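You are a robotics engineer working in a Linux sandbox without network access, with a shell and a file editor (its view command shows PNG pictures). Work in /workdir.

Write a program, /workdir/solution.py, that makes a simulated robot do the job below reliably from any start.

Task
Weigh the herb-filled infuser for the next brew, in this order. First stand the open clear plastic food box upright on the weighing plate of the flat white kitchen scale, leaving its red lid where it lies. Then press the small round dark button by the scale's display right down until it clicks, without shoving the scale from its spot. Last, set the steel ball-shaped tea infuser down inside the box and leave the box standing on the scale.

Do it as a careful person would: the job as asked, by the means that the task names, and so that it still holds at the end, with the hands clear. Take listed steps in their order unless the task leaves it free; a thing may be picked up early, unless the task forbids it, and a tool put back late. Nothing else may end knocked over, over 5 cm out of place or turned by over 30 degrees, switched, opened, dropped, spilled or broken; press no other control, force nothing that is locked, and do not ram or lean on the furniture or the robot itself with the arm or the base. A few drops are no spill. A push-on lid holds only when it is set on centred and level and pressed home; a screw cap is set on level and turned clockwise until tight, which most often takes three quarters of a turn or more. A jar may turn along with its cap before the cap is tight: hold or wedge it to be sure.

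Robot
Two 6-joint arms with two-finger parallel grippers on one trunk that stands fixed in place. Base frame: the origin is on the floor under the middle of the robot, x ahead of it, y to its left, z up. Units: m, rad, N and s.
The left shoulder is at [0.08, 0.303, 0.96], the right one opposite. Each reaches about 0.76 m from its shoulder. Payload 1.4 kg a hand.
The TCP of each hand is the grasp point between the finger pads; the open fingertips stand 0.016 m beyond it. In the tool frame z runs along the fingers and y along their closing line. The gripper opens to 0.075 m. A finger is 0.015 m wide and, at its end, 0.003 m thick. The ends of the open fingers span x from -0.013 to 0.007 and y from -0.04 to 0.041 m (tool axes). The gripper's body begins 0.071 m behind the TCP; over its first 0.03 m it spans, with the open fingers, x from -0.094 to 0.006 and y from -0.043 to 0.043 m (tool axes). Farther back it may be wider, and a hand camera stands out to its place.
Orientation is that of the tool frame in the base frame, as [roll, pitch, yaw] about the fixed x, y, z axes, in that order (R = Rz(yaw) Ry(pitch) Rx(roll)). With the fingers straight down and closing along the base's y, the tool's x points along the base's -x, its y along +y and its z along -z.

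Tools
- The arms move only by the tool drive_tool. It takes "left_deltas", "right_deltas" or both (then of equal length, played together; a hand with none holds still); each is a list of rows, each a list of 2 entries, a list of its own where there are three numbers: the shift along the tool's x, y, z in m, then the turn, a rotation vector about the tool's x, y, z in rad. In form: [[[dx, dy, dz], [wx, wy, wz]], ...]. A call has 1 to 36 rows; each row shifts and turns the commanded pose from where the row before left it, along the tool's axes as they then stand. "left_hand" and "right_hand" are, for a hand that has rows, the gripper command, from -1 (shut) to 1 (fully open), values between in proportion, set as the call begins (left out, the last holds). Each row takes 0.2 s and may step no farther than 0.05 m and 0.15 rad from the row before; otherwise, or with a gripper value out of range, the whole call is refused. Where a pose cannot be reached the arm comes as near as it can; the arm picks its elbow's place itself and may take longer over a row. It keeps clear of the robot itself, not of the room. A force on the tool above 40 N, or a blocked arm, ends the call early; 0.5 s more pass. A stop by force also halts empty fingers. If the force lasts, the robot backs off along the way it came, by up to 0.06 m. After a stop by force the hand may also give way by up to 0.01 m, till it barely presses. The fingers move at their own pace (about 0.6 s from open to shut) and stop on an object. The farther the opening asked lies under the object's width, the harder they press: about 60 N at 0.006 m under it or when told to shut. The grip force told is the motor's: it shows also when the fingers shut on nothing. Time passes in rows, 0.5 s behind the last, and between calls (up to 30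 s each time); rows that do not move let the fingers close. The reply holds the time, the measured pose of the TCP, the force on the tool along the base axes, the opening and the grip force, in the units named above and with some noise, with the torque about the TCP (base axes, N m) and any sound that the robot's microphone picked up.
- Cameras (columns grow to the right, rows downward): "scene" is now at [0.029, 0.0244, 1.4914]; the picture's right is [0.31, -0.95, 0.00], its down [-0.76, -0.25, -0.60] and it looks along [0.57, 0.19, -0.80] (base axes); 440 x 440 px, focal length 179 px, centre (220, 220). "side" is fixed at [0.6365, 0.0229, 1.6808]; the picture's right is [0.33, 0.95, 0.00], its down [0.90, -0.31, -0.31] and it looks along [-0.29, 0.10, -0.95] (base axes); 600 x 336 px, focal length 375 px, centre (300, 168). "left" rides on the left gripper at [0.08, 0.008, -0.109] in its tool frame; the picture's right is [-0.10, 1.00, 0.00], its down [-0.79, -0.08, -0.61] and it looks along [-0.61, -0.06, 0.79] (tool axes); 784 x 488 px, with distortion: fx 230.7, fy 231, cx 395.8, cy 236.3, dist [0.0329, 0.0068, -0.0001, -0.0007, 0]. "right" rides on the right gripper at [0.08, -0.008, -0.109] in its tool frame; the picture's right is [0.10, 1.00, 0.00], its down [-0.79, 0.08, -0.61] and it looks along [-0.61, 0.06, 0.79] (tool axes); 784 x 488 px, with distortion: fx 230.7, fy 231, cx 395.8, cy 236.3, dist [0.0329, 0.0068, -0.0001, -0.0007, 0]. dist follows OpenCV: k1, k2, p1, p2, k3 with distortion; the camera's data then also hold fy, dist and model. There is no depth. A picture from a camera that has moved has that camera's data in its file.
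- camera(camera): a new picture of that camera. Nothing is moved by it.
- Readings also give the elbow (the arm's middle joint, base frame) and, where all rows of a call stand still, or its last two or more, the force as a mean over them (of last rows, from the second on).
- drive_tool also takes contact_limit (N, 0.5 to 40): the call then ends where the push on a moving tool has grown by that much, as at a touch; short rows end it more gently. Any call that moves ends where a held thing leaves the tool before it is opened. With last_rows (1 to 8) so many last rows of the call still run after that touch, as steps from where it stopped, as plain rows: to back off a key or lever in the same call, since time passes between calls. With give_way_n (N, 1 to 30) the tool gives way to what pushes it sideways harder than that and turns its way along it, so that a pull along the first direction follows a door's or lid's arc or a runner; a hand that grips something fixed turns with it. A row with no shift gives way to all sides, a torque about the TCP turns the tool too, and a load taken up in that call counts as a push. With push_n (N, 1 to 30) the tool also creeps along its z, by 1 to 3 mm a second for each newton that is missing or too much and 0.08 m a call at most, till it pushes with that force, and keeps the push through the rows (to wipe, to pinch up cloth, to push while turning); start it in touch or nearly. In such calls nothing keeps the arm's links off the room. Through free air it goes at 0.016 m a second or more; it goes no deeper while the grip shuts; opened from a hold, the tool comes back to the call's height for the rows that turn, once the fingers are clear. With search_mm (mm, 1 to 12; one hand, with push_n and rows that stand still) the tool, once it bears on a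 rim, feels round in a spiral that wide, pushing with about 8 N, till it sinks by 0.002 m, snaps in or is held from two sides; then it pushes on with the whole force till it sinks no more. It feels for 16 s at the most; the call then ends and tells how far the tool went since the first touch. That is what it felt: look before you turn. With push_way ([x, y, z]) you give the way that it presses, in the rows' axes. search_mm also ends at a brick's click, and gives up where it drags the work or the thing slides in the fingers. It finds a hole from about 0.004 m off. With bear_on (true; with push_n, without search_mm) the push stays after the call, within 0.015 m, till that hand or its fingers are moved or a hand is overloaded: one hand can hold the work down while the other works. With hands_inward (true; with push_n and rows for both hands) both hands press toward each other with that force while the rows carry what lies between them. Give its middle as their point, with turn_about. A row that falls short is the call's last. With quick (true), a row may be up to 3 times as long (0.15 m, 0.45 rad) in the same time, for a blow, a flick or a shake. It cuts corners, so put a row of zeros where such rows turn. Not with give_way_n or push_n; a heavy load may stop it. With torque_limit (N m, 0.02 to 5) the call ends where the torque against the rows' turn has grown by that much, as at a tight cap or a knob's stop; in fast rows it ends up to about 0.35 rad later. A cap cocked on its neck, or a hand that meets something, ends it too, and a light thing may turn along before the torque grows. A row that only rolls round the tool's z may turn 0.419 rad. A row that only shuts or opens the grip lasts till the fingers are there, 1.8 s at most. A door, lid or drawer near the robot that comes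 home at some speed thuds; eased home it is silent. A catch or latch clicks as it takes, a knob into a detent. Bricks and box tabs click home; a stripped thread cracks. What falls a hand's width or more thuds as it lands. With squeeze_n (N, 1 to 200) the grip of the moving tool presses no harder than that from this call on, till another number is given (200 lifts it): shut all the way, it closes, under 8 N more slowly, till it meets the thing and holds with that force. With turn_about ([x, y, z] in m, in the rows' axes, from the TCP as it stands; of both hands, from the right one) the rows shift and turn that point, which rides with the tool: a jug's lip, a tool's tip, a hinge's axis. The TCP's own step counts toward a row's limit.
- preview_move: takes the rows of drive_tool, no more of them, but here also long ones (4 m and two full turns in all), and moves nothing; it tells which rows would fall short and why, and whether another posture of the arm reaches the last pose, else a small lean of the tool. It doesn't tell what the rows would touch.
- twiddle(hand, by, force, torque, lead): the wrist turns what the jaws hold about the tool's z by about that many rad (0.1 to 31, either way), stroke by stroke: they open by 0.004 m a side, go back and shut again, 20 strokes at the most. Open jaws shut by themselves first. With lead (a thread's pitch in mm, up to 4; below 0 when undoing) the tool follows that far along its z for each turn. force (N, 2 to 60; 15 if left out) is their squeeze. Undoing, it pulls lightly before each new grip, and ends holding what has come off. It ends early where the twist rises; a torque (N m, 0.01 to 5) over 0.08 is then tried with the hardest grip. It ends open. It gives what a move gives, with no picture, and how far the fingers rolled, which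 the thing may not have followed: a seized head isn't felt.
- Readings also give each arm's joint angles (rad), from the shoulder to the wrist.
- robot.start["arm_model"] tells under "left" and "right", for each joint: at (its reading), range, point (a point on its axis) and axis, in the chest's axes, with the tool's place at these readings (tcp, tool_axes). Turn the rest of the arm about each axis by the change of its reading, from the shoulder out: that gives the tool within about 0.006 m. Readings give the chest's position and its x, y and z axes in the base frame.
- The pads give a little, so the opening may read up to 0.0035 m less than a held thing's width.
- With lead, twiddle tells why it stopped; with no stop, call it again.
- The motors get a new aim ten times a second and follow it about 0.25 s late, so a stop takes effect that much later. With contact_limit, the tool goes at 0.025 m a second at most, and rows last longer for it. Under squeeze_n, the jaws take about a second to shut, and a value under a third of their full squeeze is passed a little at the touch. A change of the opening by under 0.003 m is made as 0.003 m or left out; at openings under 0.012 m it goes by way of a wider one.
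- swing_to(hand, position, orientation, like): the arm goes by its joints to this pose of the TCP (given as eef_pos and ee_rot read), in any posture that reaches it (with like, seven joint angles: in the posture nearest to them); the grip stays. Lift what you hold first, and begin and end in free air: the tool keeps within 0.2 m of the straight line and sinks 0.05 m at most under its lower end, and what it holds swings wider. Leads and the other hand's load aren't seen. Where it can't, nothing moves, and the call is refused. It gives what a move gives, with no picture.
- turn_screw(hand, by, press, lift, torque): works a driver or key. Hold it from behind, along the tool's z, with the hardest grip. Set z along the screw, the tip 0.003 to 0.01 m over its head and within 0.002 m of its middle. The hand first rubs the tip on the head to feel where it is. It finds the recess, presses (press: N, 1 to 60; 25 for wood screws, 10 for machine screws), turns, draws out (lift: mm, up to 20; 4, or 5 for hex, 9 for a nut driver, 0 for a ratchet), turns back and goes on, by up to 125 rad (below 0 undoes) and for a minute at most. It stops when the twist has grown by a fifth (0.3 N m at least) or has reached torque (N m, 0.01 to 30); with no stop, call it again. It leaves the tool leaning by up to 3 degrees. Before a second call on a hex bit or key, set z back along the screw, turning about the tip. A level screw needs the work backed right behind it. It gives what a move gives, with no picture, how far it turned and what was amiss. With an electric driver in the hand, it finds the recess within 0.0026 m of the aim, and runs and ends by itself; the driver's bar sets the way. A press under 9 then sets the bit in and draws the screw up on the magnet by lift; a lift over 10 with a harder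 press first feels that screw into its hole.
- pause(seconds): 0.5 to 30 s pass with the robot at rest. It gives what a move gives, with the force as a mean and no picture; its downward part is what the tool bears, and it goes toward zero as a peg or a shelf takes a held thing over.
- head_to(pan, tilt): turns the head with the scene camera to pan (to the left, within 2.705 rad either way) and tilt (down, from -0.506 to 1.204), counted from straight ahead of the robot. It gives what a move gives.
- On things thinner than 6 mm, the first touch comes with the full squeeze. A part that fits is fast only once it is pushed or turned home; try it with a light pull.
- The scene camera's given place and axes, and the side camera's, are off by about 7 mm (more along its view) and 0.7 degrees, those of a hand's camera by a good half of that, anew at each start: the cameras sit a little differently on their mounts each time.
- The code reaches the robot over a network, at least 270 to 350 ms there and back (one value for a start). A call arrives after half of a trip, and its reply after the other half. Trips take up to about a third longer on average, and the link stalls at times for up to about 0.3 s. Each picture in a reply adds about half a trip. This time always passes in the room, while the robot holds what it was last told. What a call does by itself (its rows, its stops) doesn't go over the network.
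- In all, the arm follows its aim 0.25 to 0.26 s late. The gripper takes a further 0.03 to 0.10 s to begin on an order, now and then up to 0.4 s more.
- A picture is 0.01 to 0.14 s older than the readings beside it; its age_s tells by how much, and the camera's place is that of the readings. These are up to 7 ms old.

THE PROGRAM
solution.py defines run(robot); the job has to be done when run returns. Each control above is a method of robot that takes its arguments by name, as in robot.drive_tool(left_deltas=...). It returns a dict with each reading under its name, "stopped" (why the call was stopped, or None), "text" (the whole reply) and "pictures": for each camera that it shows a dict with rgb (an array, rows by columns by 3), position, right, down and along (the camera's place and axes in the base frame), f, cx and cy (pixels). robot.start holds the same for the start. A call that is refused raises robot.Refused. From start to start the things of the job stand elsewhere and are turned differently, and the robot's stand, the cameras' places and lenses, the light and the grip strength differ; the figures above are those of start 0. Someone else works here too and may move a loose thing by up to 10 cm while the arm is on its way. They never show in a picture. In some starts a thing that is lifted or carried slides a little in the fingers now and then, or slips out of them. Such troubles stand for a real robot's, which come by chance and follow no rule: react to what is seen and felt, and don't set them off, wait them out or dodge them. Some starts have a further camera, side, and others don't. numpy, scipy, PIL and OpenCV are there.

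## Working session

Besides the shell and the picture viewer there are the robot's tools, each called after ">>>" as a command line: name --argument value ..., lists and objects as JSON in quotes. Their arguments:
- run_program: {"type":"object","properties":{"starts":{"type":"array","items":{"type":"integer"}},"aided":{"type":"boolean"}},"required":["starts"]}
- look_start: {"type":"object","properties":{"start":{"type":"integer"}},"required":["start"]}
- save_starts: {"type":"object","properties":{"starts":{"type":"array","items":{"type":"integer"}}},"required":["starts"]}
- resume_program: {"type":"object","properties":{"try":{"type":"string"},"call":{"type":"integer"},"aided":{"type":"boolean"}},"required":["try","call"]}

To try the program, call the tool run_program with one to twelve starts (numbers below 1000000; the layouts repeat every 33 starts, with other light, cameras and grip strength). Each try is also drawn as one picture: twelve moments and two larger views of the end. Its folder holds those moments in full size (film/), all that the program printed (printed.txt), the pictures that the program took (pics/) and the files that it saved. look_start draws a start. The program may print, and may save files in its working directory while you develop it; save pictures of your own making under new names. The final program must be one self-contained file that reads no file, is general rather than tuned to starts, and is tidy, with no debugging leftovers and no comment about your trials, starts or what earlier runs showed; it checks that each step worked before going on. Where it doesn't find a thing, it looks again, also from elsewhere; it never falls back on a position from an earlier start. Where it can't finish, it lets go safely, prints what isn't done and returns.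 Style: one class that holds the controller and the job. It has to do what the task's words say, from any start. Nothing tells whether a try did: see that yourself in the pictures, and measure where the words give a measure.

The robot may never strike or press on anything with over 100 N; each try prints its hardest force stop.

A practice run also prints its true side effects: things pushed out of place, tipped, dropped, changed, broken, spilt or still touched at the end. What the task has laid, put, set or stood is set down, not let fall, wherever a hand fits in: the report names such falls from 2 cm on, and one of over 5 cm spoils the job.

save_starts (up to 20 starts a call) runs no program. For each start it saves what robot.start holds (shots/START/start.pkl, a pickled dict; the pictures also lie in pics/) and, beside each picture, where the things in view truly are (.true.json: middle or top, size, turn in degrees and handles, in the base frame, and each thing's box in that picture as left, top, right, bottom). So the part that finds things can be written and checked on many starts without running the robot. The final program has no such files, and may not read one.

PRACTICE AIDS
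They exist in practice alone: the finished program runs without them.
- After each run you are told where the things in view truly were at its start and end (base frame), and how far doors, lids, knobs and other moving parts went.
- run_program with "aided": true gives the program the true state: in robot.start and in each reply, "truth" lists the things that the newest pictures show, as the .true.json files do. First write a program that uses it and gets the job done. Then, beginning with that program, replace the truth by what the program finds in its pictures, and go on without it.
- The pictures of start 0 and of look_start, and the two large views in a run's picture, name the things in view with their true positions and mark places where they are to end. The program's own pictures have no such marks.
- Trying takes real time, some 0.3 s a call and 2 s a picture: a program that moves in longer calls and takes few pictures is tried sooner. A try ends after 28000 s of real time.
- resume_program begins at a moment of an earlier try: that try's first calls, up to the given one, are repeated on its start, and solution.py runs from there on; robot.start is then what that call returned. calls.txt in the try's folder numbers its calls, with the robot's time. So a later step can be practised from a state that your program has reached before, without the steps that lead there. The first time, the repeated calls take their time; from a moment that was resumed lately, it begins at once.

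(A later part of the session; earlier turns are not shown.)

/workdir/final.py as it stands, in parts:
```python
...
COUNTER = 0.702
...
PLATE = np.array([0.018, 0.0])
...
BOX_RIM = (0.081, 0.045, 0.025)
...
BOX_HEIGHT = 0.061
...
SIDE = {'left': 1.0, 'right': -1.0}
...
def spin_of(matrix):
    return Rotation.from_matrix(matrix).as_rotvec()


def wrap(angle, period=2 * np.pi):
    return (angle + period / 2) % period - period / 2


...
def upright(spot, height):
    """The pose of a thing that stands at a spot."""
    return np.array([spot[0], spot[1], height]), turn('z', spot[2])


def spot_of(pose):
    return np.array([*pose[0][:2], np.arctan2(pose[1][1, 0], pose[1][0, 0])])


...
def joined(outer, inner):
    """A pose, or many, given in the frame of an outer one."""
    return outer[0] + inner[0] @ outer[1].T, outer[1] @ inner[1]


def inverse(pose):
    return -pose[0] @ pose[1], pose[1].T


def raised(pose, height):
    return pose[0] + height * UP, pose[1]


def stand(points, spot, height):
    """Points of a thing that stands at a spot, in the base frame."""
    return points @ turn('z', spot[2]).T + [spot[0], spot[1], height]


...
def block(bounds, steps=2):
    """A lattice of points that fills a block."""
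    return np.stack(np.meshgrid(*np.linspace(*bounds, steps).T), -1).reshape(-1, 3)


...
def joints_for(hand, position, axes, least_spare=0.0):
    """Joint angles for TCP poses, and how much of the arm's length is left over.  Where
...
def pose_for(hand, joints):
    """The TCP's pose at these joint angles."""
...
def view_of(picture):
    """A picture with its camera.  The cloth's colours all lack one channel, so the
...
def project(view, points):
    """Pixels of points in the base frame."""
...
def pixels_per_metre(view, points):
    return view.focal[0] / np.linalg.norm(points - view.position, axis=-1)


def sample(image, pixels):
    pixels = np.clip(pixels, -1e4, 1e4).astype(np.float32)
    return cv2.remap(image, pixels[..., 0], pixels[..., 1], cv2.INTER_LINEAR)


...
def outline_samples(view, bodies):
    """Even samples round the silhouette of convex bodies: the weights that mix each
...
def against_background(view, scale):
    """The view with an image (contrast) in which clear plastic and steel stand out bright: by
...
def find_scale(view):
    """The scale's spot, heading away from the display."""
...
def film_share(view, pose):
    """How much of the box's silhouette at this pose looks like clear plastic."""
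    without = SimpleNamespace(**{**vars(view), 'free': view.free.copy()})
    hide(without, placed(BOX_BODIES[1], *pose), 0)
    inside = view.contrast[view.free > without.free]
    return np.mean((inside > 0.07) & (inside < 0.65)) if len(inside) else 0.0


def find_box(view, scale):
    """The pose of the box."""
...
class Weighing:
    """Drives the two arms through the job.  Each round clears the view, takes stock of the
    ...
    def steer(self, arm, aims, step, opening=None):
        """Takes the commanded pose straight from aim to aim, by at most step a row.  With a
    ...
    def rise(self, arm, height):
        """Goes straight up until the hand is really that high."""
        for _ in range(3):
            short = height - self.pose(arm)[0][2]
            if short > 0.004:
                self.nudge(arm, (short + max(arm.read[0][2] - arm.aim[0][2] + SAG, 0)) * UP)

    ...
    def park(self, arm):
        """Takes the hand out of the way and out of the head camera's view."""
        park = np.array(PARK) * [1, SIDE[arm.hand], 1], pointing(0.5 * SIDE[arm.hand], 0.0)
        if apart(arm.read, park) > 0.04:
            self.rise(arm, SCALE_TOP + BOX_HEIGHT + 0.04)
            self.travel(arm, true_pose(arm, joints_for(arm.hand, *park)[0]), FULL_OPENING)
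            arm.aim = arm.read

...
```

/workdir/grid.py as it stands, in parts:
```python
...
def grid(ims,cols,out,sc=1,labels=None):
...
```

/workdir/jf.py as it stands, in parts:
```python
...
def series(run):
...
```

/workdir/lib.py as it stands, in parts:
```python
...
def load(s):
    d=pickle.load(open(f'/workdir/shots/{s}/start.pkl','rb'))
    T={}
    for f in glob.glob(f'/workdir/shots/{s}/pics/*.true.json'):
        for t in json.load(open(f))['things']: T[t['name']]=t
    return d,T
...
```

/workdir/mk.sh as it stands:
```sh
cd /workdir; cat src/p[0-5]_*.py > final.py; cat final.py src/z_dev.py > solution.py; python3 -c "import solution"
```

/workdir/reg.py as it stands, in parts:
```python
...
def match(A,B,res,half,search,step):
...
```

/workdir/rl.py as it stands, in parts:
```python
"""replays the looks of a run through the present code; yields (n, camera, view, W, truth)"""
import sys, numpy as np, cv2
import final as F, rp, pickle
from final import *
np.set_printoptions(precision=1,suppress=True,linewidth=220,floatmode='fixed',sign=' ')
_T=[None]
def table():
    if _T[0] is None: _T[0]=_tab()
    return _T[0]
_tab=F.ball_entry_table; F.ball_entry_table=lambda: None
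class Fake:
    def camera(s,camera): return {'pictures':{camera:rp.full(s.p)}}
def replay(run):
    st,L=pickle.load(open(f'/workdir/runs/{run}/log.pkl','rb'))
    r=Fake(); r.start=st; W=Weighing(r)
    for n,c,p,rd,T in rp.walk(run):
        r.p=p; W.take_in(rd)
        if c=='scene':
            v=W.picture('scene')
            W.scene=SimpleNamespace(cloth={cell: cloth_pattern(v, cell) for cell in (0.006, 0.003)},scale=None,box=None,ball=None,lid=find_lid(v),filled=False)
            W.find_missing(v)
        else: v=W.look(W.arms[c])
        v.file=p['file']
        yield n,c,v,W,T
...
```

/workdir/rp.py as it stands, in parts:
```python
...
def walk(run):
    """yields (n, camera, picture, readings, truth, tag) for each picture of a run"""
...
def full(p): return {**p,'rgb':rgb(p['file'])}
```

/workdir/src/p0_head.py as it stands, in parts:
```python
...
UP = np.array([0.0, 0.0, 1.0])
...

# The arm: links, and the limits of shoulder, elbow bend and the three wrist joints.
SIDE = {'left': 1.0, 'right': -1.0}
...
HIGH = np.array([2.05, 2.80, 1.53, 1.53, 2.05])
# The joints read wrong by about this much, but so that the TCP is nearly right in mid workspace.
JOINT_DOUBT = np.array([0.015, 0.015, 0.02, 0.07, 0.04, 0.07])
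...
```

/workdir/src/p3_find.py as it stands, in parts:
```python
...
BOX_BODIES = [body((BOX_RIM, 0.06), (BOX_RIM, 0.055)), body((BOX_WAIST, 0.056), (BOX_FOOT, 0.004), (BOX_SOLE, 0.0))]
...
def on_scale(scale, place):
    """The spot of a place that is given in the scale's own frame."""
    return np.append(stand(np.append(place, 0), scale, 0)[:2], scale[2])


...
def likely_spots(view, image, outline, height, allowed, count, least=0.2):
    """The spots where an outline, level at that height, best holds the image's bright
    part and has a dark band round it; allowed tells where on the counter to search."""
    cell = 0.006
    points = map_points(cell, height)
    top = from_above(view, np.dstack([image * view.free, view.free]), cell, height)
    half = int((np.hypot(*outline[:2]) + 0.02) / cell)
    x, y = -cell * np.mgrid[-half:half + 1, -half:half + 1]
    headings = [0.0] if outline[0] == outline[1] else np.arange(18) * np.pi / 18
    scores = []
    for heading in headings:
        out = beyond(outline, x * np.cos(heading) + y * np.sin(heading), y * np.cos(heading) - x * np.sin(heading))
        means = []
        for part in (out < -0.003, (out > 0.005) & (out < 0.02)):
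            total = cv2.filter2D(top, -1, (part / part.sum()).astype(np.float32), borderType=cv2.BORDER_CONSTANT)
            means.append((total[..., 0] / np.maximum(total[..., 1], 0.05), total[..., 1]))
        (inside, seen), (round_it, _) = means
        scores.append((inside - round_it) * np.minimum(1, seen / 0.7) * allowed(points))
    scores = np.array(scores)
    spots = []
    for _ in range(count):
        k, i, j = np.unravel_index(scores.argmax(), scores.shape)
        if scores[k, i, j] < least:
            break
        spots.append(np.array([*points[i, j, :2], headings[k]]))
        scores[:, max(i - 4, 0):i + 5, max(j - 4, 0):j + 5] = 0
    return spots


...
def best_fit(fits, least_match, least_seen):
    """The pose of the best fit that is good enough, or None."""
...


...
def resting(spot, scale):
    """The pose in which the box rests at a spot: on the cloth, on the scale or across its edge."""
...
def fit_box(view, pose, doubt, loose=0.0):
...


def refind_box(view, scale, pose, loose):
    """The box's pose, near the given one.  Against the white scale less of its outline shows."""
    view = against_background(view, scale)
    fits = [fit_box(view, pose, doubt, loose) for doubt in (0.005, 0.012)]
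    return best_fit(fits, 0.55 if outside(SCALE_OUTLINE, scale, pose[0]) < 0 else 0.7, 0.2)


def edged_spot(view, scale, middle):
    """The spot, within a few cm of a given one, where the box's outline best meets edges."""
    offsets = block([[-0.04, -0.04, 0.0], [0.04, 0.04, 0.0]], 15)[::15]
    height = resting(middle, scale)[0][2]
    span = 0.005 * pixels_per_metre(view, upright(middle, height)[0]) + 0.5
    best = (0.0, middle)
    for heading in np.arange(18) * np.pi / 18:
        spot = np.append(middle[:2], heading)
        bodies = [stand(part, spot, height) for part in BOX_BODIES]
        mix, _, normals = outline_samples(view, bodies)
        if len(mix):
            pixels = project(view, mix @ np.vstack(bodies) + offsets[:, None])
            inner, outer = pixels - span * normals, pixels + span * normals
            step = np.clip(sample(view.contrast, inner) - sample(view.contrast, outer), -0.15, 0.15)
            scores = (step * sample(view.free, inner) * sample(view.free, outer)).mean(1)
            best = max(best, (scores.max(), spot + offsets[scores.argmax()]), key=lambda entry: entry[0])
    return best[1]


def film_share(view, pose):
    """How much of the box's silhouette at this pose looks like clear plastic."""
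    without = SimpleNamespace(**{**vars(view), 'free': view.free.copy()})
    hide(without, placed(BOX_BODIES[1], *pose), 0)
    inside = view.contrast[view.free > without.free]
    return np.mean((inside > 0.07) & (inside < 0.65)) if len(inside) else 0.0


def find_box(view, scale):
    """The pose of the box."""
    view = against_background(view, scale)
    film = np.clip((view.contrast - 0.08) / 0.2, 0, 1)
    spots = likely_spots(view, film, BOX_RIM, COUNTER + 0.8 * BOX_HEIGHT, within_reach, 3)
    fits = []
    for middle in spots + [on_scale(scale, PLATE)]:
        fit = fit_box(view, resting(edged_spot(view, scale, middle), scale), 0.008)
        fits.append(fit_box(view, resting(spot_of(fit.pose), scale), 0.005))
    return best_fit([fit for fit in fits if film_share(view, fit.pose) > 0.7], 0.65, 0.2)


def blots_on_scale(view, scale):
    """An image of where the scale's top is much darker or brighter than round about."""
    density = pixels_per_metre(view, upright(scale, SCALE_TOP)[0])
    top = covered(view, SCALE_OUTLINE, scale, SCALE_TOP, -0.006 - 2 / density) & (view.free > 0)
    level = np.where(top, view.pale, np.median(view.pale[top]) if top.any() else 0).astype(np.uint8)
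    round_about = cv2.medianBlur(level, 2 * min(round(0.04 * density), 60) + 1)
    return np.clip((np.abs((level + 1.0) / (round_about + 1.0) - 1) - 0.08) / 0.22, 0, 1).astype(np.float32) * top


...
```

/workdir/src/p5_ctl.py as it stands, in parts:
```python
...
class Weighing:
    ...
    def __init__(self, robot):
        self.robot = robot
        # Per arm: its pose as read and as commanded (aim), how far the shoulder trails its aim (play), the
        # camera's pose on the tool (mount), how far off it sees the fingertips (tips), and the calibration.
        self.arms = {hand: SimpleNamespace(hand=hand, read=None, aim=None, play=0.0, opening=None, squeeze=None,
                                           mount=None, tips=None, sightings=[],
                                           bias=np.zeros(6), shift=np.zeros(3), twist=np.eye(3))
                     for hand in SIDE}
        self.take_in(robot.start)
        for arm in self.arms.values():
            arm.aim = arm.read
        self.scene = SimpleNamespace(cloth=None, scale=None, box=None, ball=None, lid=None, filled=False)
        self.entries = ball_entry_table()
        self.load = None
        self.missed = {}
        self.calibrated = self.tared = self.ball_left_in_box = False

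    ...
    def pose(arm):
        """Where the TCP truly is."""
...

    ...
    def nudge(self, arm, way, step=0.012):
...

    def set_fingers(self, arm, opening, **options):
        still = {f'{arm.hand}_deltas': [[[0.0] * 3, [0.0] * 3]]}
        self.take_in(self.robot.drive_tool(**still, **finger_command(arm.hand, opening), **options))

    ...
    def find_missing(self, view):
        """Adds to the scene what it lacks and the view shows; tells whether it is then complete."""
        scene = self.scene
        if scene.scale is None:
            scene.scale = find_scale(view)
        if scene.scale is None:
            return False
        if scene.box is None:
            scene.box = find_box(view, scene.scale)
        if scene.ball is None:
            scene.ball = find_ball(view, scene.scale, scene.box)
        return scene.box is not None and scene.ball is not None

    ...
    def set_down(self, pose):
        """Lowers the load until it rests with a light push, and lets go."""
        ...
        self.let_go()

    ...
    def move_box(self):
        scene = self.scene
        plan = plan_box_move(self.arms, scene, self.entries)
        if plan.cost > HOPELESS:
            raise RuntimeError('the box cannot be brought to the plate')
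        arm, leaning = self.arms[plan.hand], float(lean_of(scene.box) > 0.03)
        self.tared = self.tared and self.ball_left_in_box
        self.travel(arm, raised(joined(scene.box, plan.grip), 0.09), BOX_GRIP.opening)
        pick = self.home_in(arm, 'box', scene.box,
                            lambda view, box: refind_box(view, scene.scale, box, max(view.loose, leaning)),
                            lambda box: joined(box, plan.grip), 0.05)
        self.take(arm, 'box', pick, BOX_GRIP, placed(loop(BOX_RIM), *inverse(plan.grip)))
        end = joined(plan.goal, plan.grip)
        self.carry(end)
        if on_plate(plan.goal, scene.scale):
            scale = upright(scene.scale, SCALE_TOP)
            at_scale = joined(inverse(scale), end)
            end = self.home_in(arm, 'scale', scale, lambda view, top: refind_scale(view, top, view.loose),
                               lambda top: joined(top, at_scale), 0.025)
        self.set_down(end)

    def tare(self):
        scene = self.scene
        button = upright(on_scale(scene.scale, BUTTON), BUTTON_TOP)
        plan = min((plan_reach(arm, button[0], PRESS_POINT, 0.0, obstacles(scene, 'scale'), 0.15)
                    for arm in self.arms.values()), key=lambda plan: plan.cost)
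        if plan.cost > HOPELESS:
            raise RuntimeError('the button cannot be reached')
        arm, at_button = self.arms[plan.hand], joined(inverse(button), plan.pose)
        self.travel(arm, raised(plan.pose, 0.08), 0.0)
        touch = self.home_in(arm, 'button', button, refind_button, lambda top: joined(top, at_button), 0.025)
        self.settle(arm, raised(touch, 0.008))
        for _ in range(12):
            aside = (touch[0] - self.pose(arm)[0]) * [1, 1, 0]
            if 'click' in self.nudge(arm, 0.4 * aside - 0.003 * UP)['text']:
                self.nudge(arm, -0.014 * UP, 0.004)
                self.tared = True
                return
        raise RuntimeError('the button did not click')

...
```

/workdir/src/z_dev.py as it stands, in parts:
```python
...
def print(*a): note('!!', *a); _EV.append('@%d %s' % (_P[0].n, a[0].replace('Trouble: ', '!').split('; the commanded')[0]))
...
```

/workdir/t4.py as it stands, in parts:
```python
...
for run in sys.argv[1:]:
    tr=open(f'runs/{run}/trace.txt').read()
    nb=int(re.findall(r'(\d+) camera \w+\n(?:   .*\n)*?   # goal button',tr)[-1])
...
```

View /tmp/a.png

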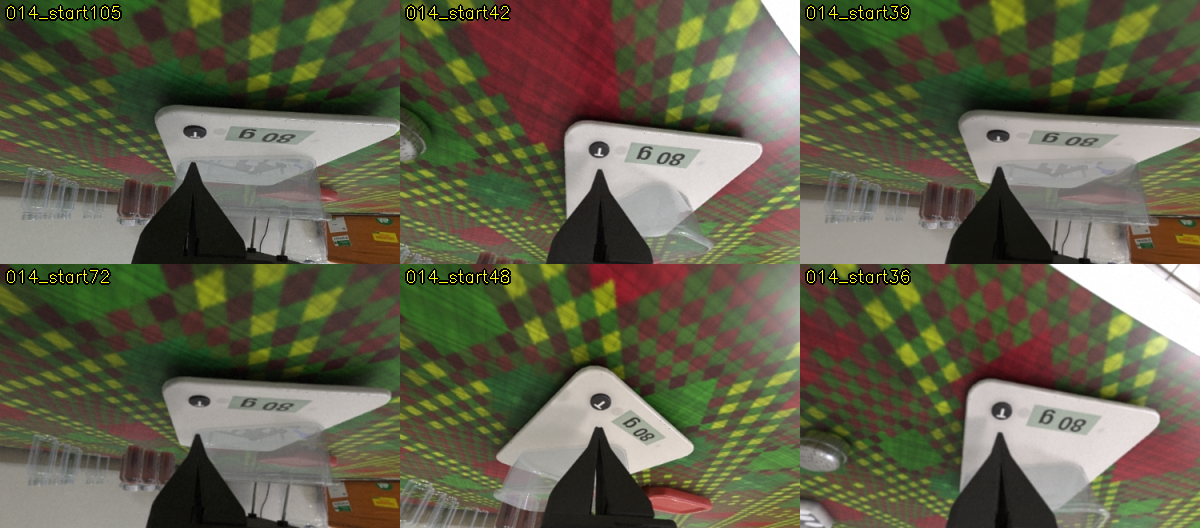

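```bash
cd /workdir && python3 - <<'E'
import re,glob,numpy as np
for f in sorted(glob.glob('runs/01[024]_*/trace.txt')):
    L=[l for l in open(f) if re.match(r'\d+ [lr] ',l)]
    for i,l in enumerate(L):
        if 'click' in l:
            P=[np.array(eval(re.search(r'p=(\[.*?\])',x).group(1))) for x in L[i:i+2]]
            F=[eval(re.search(r'F=(\[.*?\])',x).group(1))[2] for x in L[i:i+2]]
            print(f.split('/')[1][9:],re.search(r' t(\d+) sp',l).group(1),P[1]-P[0],F,end=' | ')
E
cat > solution.py <<'E'
import numpy as np
from scipy.spatial.transform import Rotation
def run(robot):
    o=robot.start
    A=Rotation.from_euler('xyz',o['right_ee_rot']).as_matrix()
    p=np.array(o['right_eef_pos']); out=np.r_[p[:2]-[.06,-.3],0]; out/=np.linalg.norm(out)
    for k in range(4):
        o=robot.drive_tool(right_deltas=[[((np.array([0,0,-0.0035])-0.5*.0035*out)@A).tolist(),[0,0,0]]]*2)
        T=robot.camera(camera='right')['truth']
        print(((np.array(o['right_eef_pos'])-p)*1000).round(1),o['right_ft_force'],[t.get('now') for t in T if 'button' in t['name']])
E
```

```text
1 28 [ 1  0 -2] [2, 7] | 11 18 [ 0  0 -3] [3, 8] | 15 28 [ 0  0 -3] [4, 8] | 17 18 [ 0  0 -1] [4, 9] | 6 40 [ 4  2 -2] [3, 7] | 9 19 [ 0  0 -1] [5, 10] | 10 10 [ 0  0 -2] [3, 8] | 12 18 [ 0 -1  0] [3, 7] | 13 16 [ 0  0 -1] [4, 9] | 14 15 [ 1  0 -2] [5, 11] | 16 23 [ 0  0 -1] [4, 9] | 18 16 [ 0  0 -2] [4, 12] | 2 16 [ 0  1 -2] [3, 9] | 3 11 [ 0  0 -1] [3, 9] | 4 11 [ 0 -1 -2] [4, 10] | 5 11 [ 0  0 -2] [4, 10] | 7 21 [ 0 -1 -2] [2, 8] | 8 20 [ 1 -1 -3] [2, 6] | 105 44 [ 9  3 -2] [4, 5] | 19 11 [-1  0 -1] [3, 8] | 34 26 [ 0  1 -1] [2, 7] | 36 13 [ 0  0 -1] [3, 9] | 39 43 [ 7  3 -1] [4, 7] | 42 19 [ 0  0 -2] [1, 4] | 44 20 [ 0  0 -1] [3, 7] | 45 21 [ 1  0 -1] [6, 9] | 48 24 [ 0  0 -2] [2, 5] |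 49 24 [ 0 -1  0] [4, 7] | 6 41 [ 4  1 -1] [3, 6] | 72 43 [ 5  2 -1] [4, 9] | 
```

>>> resume_program --try "014_start105" --call 55 --aided true

```text
start 105: the program ran to its end; ended at 115 s after 8 calls; force stops 0; side effects: scale is still touched; picture: runs/015_start105/film.png
truly, at the start (base frame, m): food box middle [0.564, 0.318, 0.732], turned 100.0 degrees; kitchen scale pan top [0.697, 0.031, 0.72], turned -65.0 degrees; kitchen scale tare button middle [0.627, -0.064, 0.721], slid to -0.0 (shut 0.0, open 0.002); steel tea infuser middle [0.375, -0.124, 0.72], turned -89.0 degrees; kitchen scale middle [0.681, 0.023, 0.711], turned -65.0 degrees
truly, at the end (base frame, m): food box middle [0.674, 0.019, 0.75], turned 129.0 degrees; kitchen scale pan top [0.697, 0.031, 0.72], turned -65.0 degrees; kitchen scale tare button middle [0.627, -0.064, 0.721], slid to -0.0 (shut 0.0, open 0.002); steel tea infuser middle [0.375, -0.124, 0.72], turned -89.0 degrees; kitchen scale middle [0.681, 0.023, 0.711], turned -65.0 degrees; white screw cap middle [0.812, -0.325, 0.713], turned -90.0 degrees; white screw cap middle [0.848, -0.326, 0.713], turned -153.0 degrees; lid middle [0.77, 0.25, 0.72], turned -90.0 degrees; small tea bottle middle [0.978, -0.064, 0.756], turned -72.0 degrees; white screw cap middle [0.808, -0.363, 0.713], turned 9.0 degrees; white screw cap middle [0.978, -0.064, 0.806], turned -72.0 degrees; white screw cap middle [0.891, -0.323, 0.713], turned 144.0 degrees; cap tray middle [0.85, -0.365, 0.713], turned -90.0 degrees; white screw cap middle [0.852, -0.367, 0.713], turned -54.0 degrees; small tea bottle middle [1.01, -0.018, 0.756], turned 166.0 degrees; small tea bottle middle [1.006, 0.025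, 0.756], turned 105.0 degrees
truly, parts that move: kitchen scale tare button slides from 0 (shut) to 2 (open) mm: -0 at the start, -0 to 1.7 on the way, -0 at the end; top counter drawer slides from 0 (shut) to 415 (open) mm: 0 at the start, 0 to 0 on the way, 0 at the end; second counter drawer slides from 0 (shut) to 415 (open) mm: 0 at the start, 0 to 0 on the way, 0 at the end; third counter drawer slides from 0 (shut) to 415 (open) mm: 0 at the start, 0 to 0 on the way, 0 at the end; left stock cupboard door turns from 0 (shut) to 108 (open) degrees: 0 at the start, 0 to 0 on the way, 0 at the end
[ 1.7  0.9 -1.5] [2.0, 0.6, 4.0] [0.0016]
[ 5.   2.3 -1.7] [-0.3, 0.9, 3.1] [0.0012]
[ 7.4  3.  -3.6] [0.1, 0.5, 3.5] [0.0]
[ 8.5  3.4 -4.1] [1.1, 0.9, 3.2] [-0.0]
```

>>> resume_program --try "014_start42" --call 55 --aided true

```text
start 42: the program ran to its end; ended at 113 s after 8 calls; force stops 0; side effects: scale tare is still touched; picture: runs/016_start42/film.png
truly, at the start (base frame, m): food box middle [0.603, 0.249, 0.732], turned 80.0 degrees; kitchen scale pan top [0.601, 0.023, 0.72], turned -66.0 degrees; kitchen scale tare button middle [0.529, -0.07, 0.721], slid to -0.0 (shut 0.0, open 0.002); steel tea infuser middle [0.605, -0.217, 0.72], turned 58.0 degrees; kitchen scale middle [0.585, 0.016, 0.711], turned -66.0 degrees; blue bottle cap middle [0.506, 0.924, 0.862], turned -70.0 degrees; barrel plug middle [0.594, 0.768, 0.707], turned -65.0 degrees
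truly, at the end (base frame, m): food box middle [0.603, 0.022, 0.75], turned -9.0 degrees; kitchen scale pan top [0.601, 0.023, 0.72], turned -66.0 degrees; kitchen scale tare button middle [0.529, -0.07, 0.719], slid to 0.002 (shut 0.0, open 0.002); steel tea infuser middle [0.605, -0.217, 0.72], turned 58.0 degrees; kitchen scale middle [0.585, 0.016, 0.711], turned -66.0 degrees; left stock cupboard door middle [0.469, -0.026, 0.393], turned to 0.0 degrees (shut 0.0, open 108.0); lid middle [0.82, 0.2, 0.72], turned -90.0 degrees
truly, parts that move: kitchen scale tare button slides from 0 (shut) to 2 (open) mm: -0 at the start, -0 to 2 on the way, 2 at the end; top counter drawer slides from 0 (shut) to 415 (open) mm: 0 at the start, 0 to 0 on the way, 0 at the end; second counter drawer slides from 0 (shut) to 415 (open) mm: 0 at the start, 0 to 0 on the way, 0 at the end; left stock cupboard door turns from 0 (shut) to 108 (open) degrees: 0 at the start, 0 to 0 on the way, 0 at the end
[-0.4 -0.2 -1.7] [7.4, 3.5, 2.4] [0.002]
[-0.8 -0.2 -1.9] [5.0, 2.7, 4.2] [0.002]
[-1.  -0.2 -2.5] [5.6, 3.0, 6.6] [0.002]
[-1.1 -0.7 -2.8] [4.9, 1.9, 8.3] [0.002]
```

```bash
cd /workdir && cat > jf4.py <<'E'
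from jf import *
import glob
np.set_printoptions(precision=2,suppress=True,linewidth=220,floatmode='fixed',sign=' ')
for run in ['runs/014_start105','runs/014_start42','runs/014_start36']:
    st,L=pickle.load(open(run+'/log.pkl','rb')); S=series(run)
    for h in SIDE:
        E=[];T=[];N=[]
        for n,qs,q,sp,r,a in S[h]:
            o=L[n-1][2]; p,A=pose_for(h,q)
            J=np.array([np.r_[pose_for(h,q+1e-4*u)[0]-p,spin_of(pose_for(h,q+1e-4*u)[1]@A.T)]/1e-4 for u in np.eye(6)])
            T.append(J@np.r_[o[h+'_ft_force'],o[h+'_torque']]); E.append(q-qs[-1]); N.append(n)
        ok=np.diff(N)==1; dE=np.diff(E,axis=0)[ok]; dT=np.diff(T,axis=0)[ok]
        print(run[-8:],h,'K',(dE*dT).sum(0)/(dE**2).sum(0),'r',np.array([np.corrcoef(dE[:,j],dT[:,j])[0,1] for j in range(6)]))
E
python3 jf4.py
```

```text
start105 left K [-27.27  18.35  58.37  -5.32  15.09   6.16] r [-0.09  0.22  0.50 -0.04  0.22  0.09]
start105 right K [22.25 52.78  2.06 36.84 -8.36  2.06] r [ 0.22  0.79  0.02  0.45 -0.21  0.23]
_start42 left K [ 42.16  23.05  78.08 -18.98  18.36   9.24] r [ 0.14  0.31  0.50 -0.12  0.19  0.12]
_start42 right K [-21.41   6.81  56.93 -30.20  -2.66   0.06] r [-0.14  0.06  0.46 -0.24 -0.01  0.01]
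_start36 left K [  4.56  31.89 127.00 -82.19   6.82   2.98] r [ 0.03  0.46  0.74 -0.54  0.10  0.11]
_start36 right K [ 23.37  34.13  25.86  25.03   4.11   5.93] r [ 0.17  0.38  0.22  0.29  0.08  0.34]
```

```bash
cd /workdir && cat final.py > solution.py && cat >> solution.py <<'E'

def run(robot):
    W=Weighing(robot); arm=W.arms['right']; p=arm.read[0]
    arm.aim=raised(arm.read,-0.011)
    K=np.array([80,80,80,40,40,40.])
    for k in range(4):
        q=joints_for('right',*arm.aim)[0]
        lever=np.array([pose_for('right',q)[0][2]-pose_for('right',q+1e-3*u)[0][2] for u in np.eye(6)])/1e-3
        o=W.steer(arm,[pose_for('right',q+1.5*lever/K)],0.006)
        T=robot.camera(camera='right')['truth']
        print(lever.round(2),((np.array(o['right_eef_pos'])-p)*1000).round(1),o['right_ft_force'],[t.get('now') for t in T if 'button' in t['name']])
    W.rise(arm,.8); W.park(arm)
E
```

```text
(no output)
```

>>> resume_program --try "014_start105" --call 55 --aided true

```text
start 105: the program ran to its end; ended at 128 s after 11 calls; force stops 0; side effects: none; picture: runs/017_start105/film.png
truly, at the start (base frame, m): food box middle [0.564, 0.318, 0.732], turned 100.0 degrees; kitchen scale pan top [0.697, 0.031, 0.72], turned -65.0 degrees; kitchen scale tare button middle [0.627, -0.064, 0.721], slid to -0.0 (shut 0.0, open 0.002); steel tea infuser middle [0.375, -0.124, 0.72], turned -89.0 degrees; kitchen scale middle [0.681, 0.023, 0.711], turned -65.0 degrees
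truly, at the end (base frame, m): food box middle [0.674, 0.019, 0.75], turned 129.0 degrees; kitchen scale pan top [0.697, 0.031, 0.72], turned -65.0 degrees; kitchen scale tare button middle [0.627, -0.064, 0.721], slid to -0.0 (shut 0.0, open 0.002); steel tea infuser middle [0.375, -0.124, 0.72], turned -89.0 degrees; kitchen scale middle [0.681, 0.023, 0.711], turned -65.0 degrees
truly, parts that move: kitchen scale tare button slides from 0 (shut) to 2 (open) mm: -0 at the start, -0 to 2 on the way, -0 at the end
[ 0.    0.6   0.35  0.12 -0.01  0.  ] [ 0.6  0.8 -1.7] [-1.7, -1.4, 4.8] [0.002]
[ 0.    0.59  0.34  0.12 -0.01  0.  ] [ 1.1  0.6 -2.1] [-4.3, -1.6, 5.7] [0.002]
[ 0.    0.58  0.33  0.12 -0.01  0.  ] [ 1.8  0.8 -2.4] [-8.6, -2.9, 8.4] [0.002]
[ 0.    0.58  0.33  0.11 -0.01  0.  ] [ 1.5  1.3 -3.3] [-9.7, -2.9, 10.2] [0.002]
```

```bash
cd /workdir && python3 - <<'E'
p='src/p5_ctl.py'; s=open(p).read()
s=s.replace('''    def set_fingers(self''','''    def press(self, arm, force):
        """Pushes harder straight down.  Each joint takes its share, so that the tip doesn't skid."""
        joints = joints_for(arm.hand, *arm.aim)[0]
        levers = np.array([arm.aim[0][2] - pose_for(arm.hand, joints + change)[0][2] for change in 1e-3 * np.eye(6)])
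        return self.steer(arm, [pose_for(arm.hand, joints + force * levers / 1e-3 / STIFFNESS)], 0.006)

    def set_fingers(self''')
s=s.replace('''        for _ in range(12):
            aside = (touch[0] - self.pose(arm)[0]) * [1, 1, 0]
            if 'click' in self.nudge(arm, 0.4 * aside - 0.003 * UP)['text']:
                self.nudge(arm, -0.014 * UP, 0.004)
''','''        for count in range(12):
            aside = (touch[0] - self.pose(arm)[0]) * [1, 1, 0]
            reply = self.nudge(arm, 0.4 * aside - 0.003 * UP) if count < 5 else self.press(arm, 1.2)
            if 'click' in reply['text']:
                self.press(arm, 4.0)
''')
open(p,'w').write(s)
p='src/p0_head.py'; s=open(p).read()
s=s.replace('''# The joints read wrong''','''STIFFNESS = np.array([80.0, 80.0, 80.0, 40.0, 40.0, 40.0])
# The joints read wrong''')
s=s.replace("# The arm: links, and the limits of shoulder, elbow bend and the three wrist joints.","# The arm: links, the limits of all joints but the first, and the joints' stiffness (N m a rad).")
open(p,'w').write(s)
E
sh mk.sh
cat > t5.py <<'E'
from rl import *
import glob,os
from grid import grid
log=[]
_f=F.fit_box
def fb(v,p,d,l=0.):
    r=_f(v,p,d,l)
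    if d==.005: log.append((r,F.film_share(v,r.pose)))
    return r
F.fit_box=fb
ims=[];lab=[]
for a in sys.argv[1:]:
    run,n=a.split(':')
    P=[x for x in rp.walk(run) if x[0]==int(n)][0]
    v=view_of(rp.full(P[2])); sc=find_scale(v); log.clear(); b=F.find_box(v,sc); T=P[4]
    t=np.array(T['food box']['centre'])-T['kitchen scale']['centre']; t[:2]+=sc[:2]
    print(a,'true',(t[:2]*1000),T['food box']['yaw'],[ '%s s%.2f m%.2f f%.2f'%(sp(r.pose),r.seen,r.match,f) for r,f in log])
    c=project(v,np.r_[t[:2],.74]).round().astype(int); w=against_background(v,sc)
    cr=lambda im: cv2.resize(im[c[1]-24:c[1]+24,c[0]-30:c[0]+30],None,fx=5,fy=5,interpolation=cv2.INTER_NEAREST)
    ims+= [cr(v.rgb[...,::-1].astype(np.uint8)),cr(np.clip(60+w.contrast*w.free*400,0,255).astype(np.uint8))]; lab+=[a,'']
grid(ims,4,'/tmp/a.png',1,lab)
E
python3 t5.py 014_start19:4 014_start39:40 010_start6:4 010_start6:34
```

```text
014_start19:4 true [ 448.7  326.9] -52.0 ['[825, -394, 702] y90 l0.0 s1.00 m0.61 f0.48', '[825, -394, 702] y90 l0.0 s1.00 m0.61 f0.49', '[825, -394, 702] y90 l0.0 s1.00 m0.61 f0.49', '[578, 73, 720] y139 l0.0 s0.72 m0.31 f0.11']
014_start39:40 true [ 684.3   24.7] 131.0 ['[846, -386, 702] y90 l0.0 s1.00 m0.71 f0.43', '[304, -373, 702] y91 l0.0 s0.97 m0.46 f0.96', '[847, -353, 702] y90 l0.0 s1.00 m0.71 f0.39', '[707, -1, 720] y131 l0.0 s0.72 m0.64 f0.67']
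010_start6:4 true [ 549.6  329.8] 100.0 ['[805, -345, 702] y93 l0.0 s1.00 m0.77 f0.50', '[805, -345, 702] y94 l0.0 s1.00 m0.77 f0.50', '[805, -345, 702] y94 l0.0 s1.00 m0.77 f0.50', '[664, 16, 720] y124 l0.0 s0.55 m0.27 f0.40']
010_start6:34 true [ 624.7  132.8] 112.0 ['[805, -345, 702] y93 l0.0 s1.00 m0.74 f0.50', '[805, -345, 702] y93 l0.0 s1.00 m0.74 f0.50', '[805, -345, 702] y93 l0.0 s1.00 m0.74 f0.49', '[643, 54, 720] y120 l0.0 s0.27 m0.00 f0.62']
```

View /tmp/a.png

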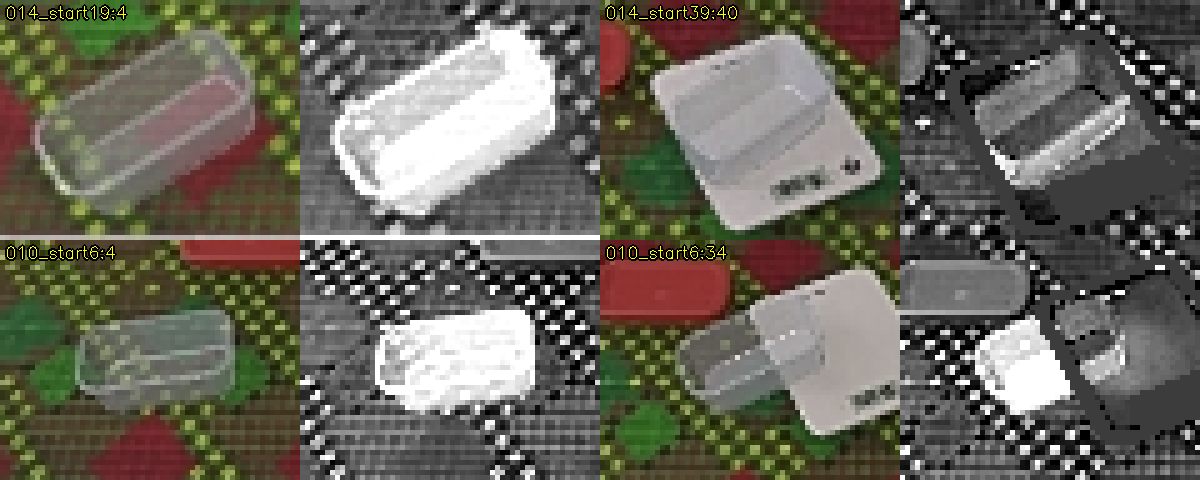

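```bash
cd /workdir && python3 - <<'E'
p='src/p3_find.py'; s=open(p).read()
s=s.replace('''        scores[:, max(i - 4, 0):i + 5, max(j - 4, 0):j + 5] = 0
''','''        scores[:, np.linalg.norm(points - points[i, j], axis=-1) < max(outline[0], 0.03)] = 0
''')
old=s[s.index('def edged_spot('):s.index('def film_share(')]
new='''def edged_spots(view, scale, middle, count):
    """The distinct spots, within a few cm of a given one, where the box's outline best meets edges."""
    offsets = block([[-0.04, -0.04, 0.0], [0.04, 0.04, 0.0]], 15)[::15]
    height = resting(middle, scale)[0][2]
    span = 0.005 * pixels_per_metre(view, upright(middle, height)[0]) + 0.5
    scored = []
    for heading in np.arange(18) * np.pi / 18:
        spot = np.append(middle[:2], heading)
        bodies = [stand(part, spot, height) for part in BOX_BODIES]
        mix, _, normals = outline_samples(view, bodies)
        if len(mix):
            pixels = project(view, mix @ np.vstack(bodies) + offsets[:, None])
            inner, outer = pixels - span * normals, pixels + span * normals
            step = np.clip(sample(view.contrast, inner) - sample(view.contrast, outer), -0.15, 0.15)
            scored += zip((step * sample(view.free, inner) * sample(view.free, outer)).mean(1), spot + offsets)
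    spots = []
    for _, spot in sorted(scored, key=lambda entry: -entry[0])[:200]:
        if all(np.linalg.norm(wrap(spot - other, np.pi) * [1, 1, 0.04]) > 0.015 for other in spots):
            spots.append(spot)
    return spots[:count]


'''
s=s.replace(old,new)
old=s[s.index("    film = np.clip((view.contrast - 0.08)"):s.index("    return best_fit([fit for fit in fits if film_share")]
new='''    film = np.interp(view.contrast, [0.08, 0.28, 0.6, 0.8], [0, 1, 1, 0]).astype(np.float32)
    middles = likely_spots(view, film, BOX_RIM, COUNTER + 0.8 * BOX_HEIGHT, within_reach, 3) + [on_scale(scale, PLATE)]
    fits = []
    for spot in [spot for middle in middles for spot in edged_spots(view, scale, middle, 4)]:
        fit = fit_box(view, resting(spot, scale), 0.008)
        fits.append(fit_box(view, resting(spot_of(fit.pose), scale), 0.005))
'''
s=s.replace(old,new)
open(p,'w').write(s)
E
sh mk.sh
cat > t6.py <<'E'
from rl import *
import glob,os,time
log=[]
_f=F.fit_box
def fb(v,p,d,l=0.):
    r=_f(v,p,d,l)
    if d==.005: log.append((r,F.film_share(v,r.pose)))
    return r
F.fit_box=fb
rows=[]; t0=time.time()
for run in sorted(glob.glob('runs/01[024]_*')):
    run=os.path.basename(run); seen=set()
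    for n,c,p,rd,T in rp.walk(run):
        if c!='scene': continue
        key=tuple(np.round(np.r_[T['food box']['centre'],T['steel tea infuser']['centre'][2]],2))
        if key in seen: continue
        seen.add(key)
        v=view_of(rp.full(p)); sc=find_scale(v); log.clear(); b=F.find_box(v,sc)
        t=np.array(T['food box']['centre'])-T['kitchen scale']['centre']; on=np.hypot(*t[:2])<.1; t[:2]+=sc[:2]
        err=lambda q:np.linalg.norm(q[0][:2]-t[:2])*1000
        right=[(r.match,r.seen,f) for r,f in log if err(r.pose)<(10 if on else 20)]; wrong=[(r.match,r.seen,f,err(r.pose)) for r,f in log if err(r.pose)>=(10 if on else 20) and f>.7 and r.seen>=.2]
        rows.append((run,n,on,None if b is None else err(b),max(right,default=None),max(wrong,default=None)))
print(len(rows),(time.time()-t0)/len(rows))
f=lambda x:None if x is None else np.round(x,2).tolist()
for r in rows:
    if r[3] is None or r[3]>(7 if r[2] else 15) or r[4][0]<.85 or r[4][2]<.78 or (r[5] and r[5][0]>r[4][0]-.15): print(r[0],r[1],'on' if r[2] else '',f(r[3]),'right',f(r[4]),'wrong',f(r[5]))
E
python3 t6.py
```

```text
91 0.9232658108512124
010_start1 38 on 1.31 right [0.92, 0.44, 0.91] wrong [0.81, 0.47, 0.93, 16.1]
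010_start6 34  7.91 right [0.94, 0.74, 0.7] wrong [0.6, 1.0, 0.81, 634.77]
010_start6 166 on 5.95 right [0.86, 0.34, 0.83] wrong [0.85, 0.31, 0.79, 18.1]
012_start12 39 on 19.59 right [1.0, 0.38, 0.9] wrong [0.95, 0.45, 0.93, 19.59]
012_start12 82 on 42.65 right [0.94, 0.4, 0.85] wrong [0.95, 0.41, 0.85, 42.65]
012_start14 41 on 6.61 right [1.0, 0.39, 0.9] wrong [0.88, 0.38, 0.9, 16.23]
012_start14 85 on 8.35 right [0.88, 0.39, 0.83] wrong [0.6, 0.92, 0.88, 522.52]
014_start105 91 on 4.07 right [1.0, 0.27, 0.89] wrong [0.86, 0.33, 0.87, 24.03]
014_start34 41 on 4.08 right [1.0, 0.33, 0.86] wrong [0.9, 0.43, 0.89, 22.51]
014_start39 40 on 2.02 right [1.0, 0.34, 0.74] wrong [0.58, 0.9, 0.8, 494.81]
014_start39 94 on 2.13 right [0.94, 0.34, 0.79] wrong [0.81, 0.36, 0.73, 13.12]
014_start42 42 on 2.64 right [0.83, 0.65, 0.93] wrong [0.81, 0.61, 0.92, 51.74]
014_start42 100 on 2.88 right [0.77, 0.67, 0.83] wrong [0.8, 0.59, 0.83, 54.03]
014_start45 87 on 11.7 right None wrong [0.88, 0.36, 0.8, 11.7]
014_start49 90 on 4.52 right [0.92, 0.44, 0.87] wrong [0.84, 0.55, 0.87, 19.9]
014_start72 98 on 5.38 right [1.0, 0.33, 0.76] wrong [0.65, 0.43, 0.86, 47.14]
```

```bash
cd /workdir && python3 - <<'E'
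p='src/p3_find.py'; s=open(p).read()
old=s[s.index('def edged_spots('):s.index('def film_share(')]
new='''def edged_spot(view, scale, middle):
    """The spot, within a few cm of a given one, where the box's outline best meets edges."""
    offsets = block([[-0.04, -0.04, 0.0], [0.04, 0.04, 0.0]], 15)[::15]
    height = resting(middle, scale)[0][2]
    span = 0.005 * pixels_per_metre(view, upright(middle, height)[0]) + 0.5
    best = (0.0, middle)
    for heading in np.arange(18) * np.pi / 18:
        spot = np.append(middle[:2], heading)
        bodies = [stand(part, spot, height) for part in BOX_BODIES]
        mix, _, normals = outline_samples(view, bodies)
        if len(mix):
            pixels = project(view, mix @ np.vstack(bodies) + offsets[:, None])
            inner, outer = pixels - span * normals, pixels + span * normals
            step = np.clip(sample(view.contrast, inner) - sample(view.contrast, outer), -0.15, 0.15)
            scores = (step * sample(view.free, inner) * sample(view.free, outer)).mean(1)
            best = max(best, (scores.max(), spot + offsets[scores.argmax()]), key=lambda entry: entry[0])
    return best[1]


'''
s=s.replace(old,new)
old=s[s.index("def find_box("):s.index("def blots_on_scale")]
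new='''def find_box(view, scale, expected):
    """The pose of the box.  The pose where it is expected, if any, is tried first."""
    def best_of(spots, least_match):
        fits = [fit_box(view, resting(spot, scale), 0.008) for spot in spots]
        fits = [fit_box(view, resting(spot_of(fit.pose), scale), 0.005) for fit in fits]
        return best_fit([fit for fit in fits if film_share(view, fit.pose) > 0.65], least_match, 0.2)

    view = against_background(view, scale)
    known = [] if expected is None else [spot_of(expected)]
    film = np.interp(view.contrast, [0.08, 0.28, 0.6, 0.8], [0, 1, 1, 0]).astype(np.float32)
    middles = likely_spots(view, film, BOX_RIM, COUNTER + 0.8 * BOX_HEIGHT, within_reach, 3) + [on_scale(scale, PLATE)]
    return best_of(known, 0.85) or best_of(known + [edged_spot(view, scale, middle) for middle in middles], 0.7)


'''
s=s.replace(old,new)
s=s.replace('''    fits = [fit_box(view, pose, doubt, loose) for doubt in (0.005, 0.012)]
''','''    fits = [fit_box(view, (pose[0] + along * pose[1][:, 0], pose[1]), doubt, loose)
            for along, doubt in ((0.0, 0.005), (0.0, 0.012), (-0.025, 0.012), (0.025, 0.012))]
''')
open(p,'w').write(s)
p='src/p5_ctl.py'; s=open(p).read()
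s=s.replace("scene.box = find_box(view, scene.scale)","scene.box = find_box(view, scene.scale, self.box_left_at)")
s=s.replace('''        self.load = None
        self.missed = {}
''','''        self.load = self.box_left_at = None
        self.missed = {}
''')
s=s.replace('''        self.set_down(end)

    def tare''','''        self.set_down(end)
        self.box_left_at = joined(end, inverse(plan.grip))

    def tare''')
open(p,'w').write(s)
s=open('t6.py').read()
s=s.replace("b=F.find_box(v,sc)\n","pass\n").replace("        err=lambda","        b=F.find_box(v,sc,upright([*(t[:2]+np.random.randn(2)*.004),np.radians(T['food box']['yaw'])+.03],.72) if on else None)\n        err=lambda").replace("f>.7","f>.65")
open('t6.py','w').write(s)
E
sh mk.sh; python3 t6.py
cat > t7.py <<'E'
from rl import *
import glob,os,re
log=[]
_f=F.fit_box
def fb(*a):
    r=_f(*a); log.append(r); return r
F.fit_box=fb
rows=[]
for run in sorted(glob.glob('runs/01[024]_*'))[int(sys.argv[1])::2]:
    run=os.path.basename(run); tr=open(f'runs/{run}/trace.txt').read()
    ns=[int(m.group(1)) for m in re.finditer(r'(\d+) camera [lr]\w+\n(?:   .*\n)*?   # box',tr)]
    for n,c,v,W,T in replay(run):
        if n in ns and W.scene.box is not None:
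            t=np.array(T['food box']['centre'])-T['kitchen scale']['centre']; on=np.hypot(*t[:2])<.1; t[:2]+=W.scene.scale[:2]
            if not on: t[:2]=W.scene.box[0][:2]
            out=[]
            for sh in (0,.035):
                prior=joined(W.scene.box,(np.array([sh,0,0]),np.eye(3))); log.clear()
                b=F.refind_box(v,W.scene.scale,prior,v.loose)
                out.append((None if b is None else round(np.linalg.norm(b[0][:2]-t[:2])*1000),[round(r.match,2) for r in log]))
            rows.append(out)
            if any(e is None or e>7 for e,_ in out) or min(out[0][1][2:])>max(out[0][1][:2])+.03: print(run,n,'on'*int(on),str(out).replace('np.float64',''))
print(len(rows))
E
(python3 t7.py 0 > /tmp/o0 & python3 t7.py 1 > /tmp/o1; wait; cat /tmp/o0 /tmp/o1)
```

```text
91 0.37420876995547786
010_start6 34  7.91 right [0.94, 0.74, 0.7] wrong [0.59, 0.98, 0.93, 570.39]
012_start14 85 on 8.33 right [0.88, 0.39, 0.83] wrong None
014_start39 40 on 4.8 right [1.0, 0.3, 0.73] wrong None
014_start42 42 on 2.5 right [0.83, 0.67, 0.93] wrong [0.5, 0.94, 0.87, 512.75]
014_start42 100 on 2.88 right [0.77, 0.67, 0.83] wrong [0.51, 0.95, 0.87, 505.9]
014_start72 98 on 5.21 right [1.0, 0.31, 0.76] wrong None
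010_start1 19  [(2, [(1.0), (1.0), (1.0), (0.57)]), (None, [(0.49), (0.56), (0.63), (0.37)])]
010_start15 18  [(3, [(0.89), (0.86), (0.53), (0.73)]), (8, [(0.42), (0.55), (0.79), (0.42)])]
010_start6 22  [(4, [(1.0), (1.0), (0.54), (0.53)]), (None, [(0.46), (0.48), (0.53), (0.38)])]
010_start6 42  [(5, [(0.98), (0.98), (0.55), (0.62)]), (None, [(0.46), (0.5), (0.56), (0.51)])]
012_start16 77 on [(4, [(0.99), (0.99), (0.5), (0.44)]), (13, [(0.37), (0.38), (0.6), (0.25)])]
012_start4 18  [(2, [(0.93), (1.0), (1.0), (0.77)]), (None, [(0.56), (0.61), (0.69), (0.38)])]
014_start44 20  [(4, [(1.0), (0.99), (0.78), (0.58)]), (11, [(0.54), (0.52), (0.71), (0.55)])]
014_start44 77 on [(2, [(0.85), (0.85), (0.41), (0.37)]), (None, [(0.31), (0.32), (0.51), (0.32)])]
014_start44 82 on [(2, [(0.72), (0.8), (0.38), (0.33)]), (None, [(0.37), (0.39), (0.48), (0.44)])]
014_start48 87 on [(8, [(0.93), (0.97), (0.65), (0.37)]), (6, [(0.41), (0.39), (0.87), (0.3)])]
014_start6 15  [(8, [(1.0), (1.0), (0.92), (1.0)]), (8, [(0.68), (1.0), (1.0), (0.67)])]
014_start6 19  [(5, [(0.99), (0.99), (0.52), (0.44)]), (None, [(0.48), (0.48), (0.59), (0.47)])]
014_start6 81 on [(1, [(0.85), (0.85), (0.49), (0.5)]), (17, [(0.45), (0.66), (0.4), (0.61)])]
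67
010_start11 18  [(3, [(0.81), (0.78), (0.77), (0.58)]), (None, [(0.49), (0.54), (0.51), (0.49)])]
010_start11 73 on [(1, [(0.83), (0.86), (0.35), (0.36)]), (None, [(0.32), (0.31), (0.54), (0.3)])]
010_start11 76 on [(1, [(0.81), (0.82), (0.39), (0.36)]), (None, [(0.33), (0.3), (0.55), (0.39)])]
012_start18 18  [(7, [(0.99), (0.99), (0.6), (0.79)]), (15, [(0.78), (0.75), (0.67), (0.64)])]
014_start42 86 on [(2, [(0.67), (0.87), (0.57), (0.43)]), (None, [(0.34), (0.4), (0.53), (0.44)])]
014_start42 90 on [(1, [(0.69), (0.72), (0.61), (0.38)]), (None, [(0.31), (0.35), (0.44), (0.4)])]
014_start45 74 on [(2, [(1.0), (1.0), (0.72), (0.53)]), (None, [(0.46), (0.46), (0.51), (0.36)])]
014_start45 78 on [(2, [(0.64), (0.97), (0.67), (0.5)]), (9, [(0.52), (0.52), (0.63), (0.47)])]
014_start72 81 on [(4, [(0.88), (0.89), (0.71), (0.49)]), (31, [(0.35), (0.57), (0.53), (0.57)])]
014_start72 86 on [(1, [(1.0), (1.0), (0.64), (0.72)]), (12, [(0.57), (0.59), (0.74), (0.47)])]
62
```

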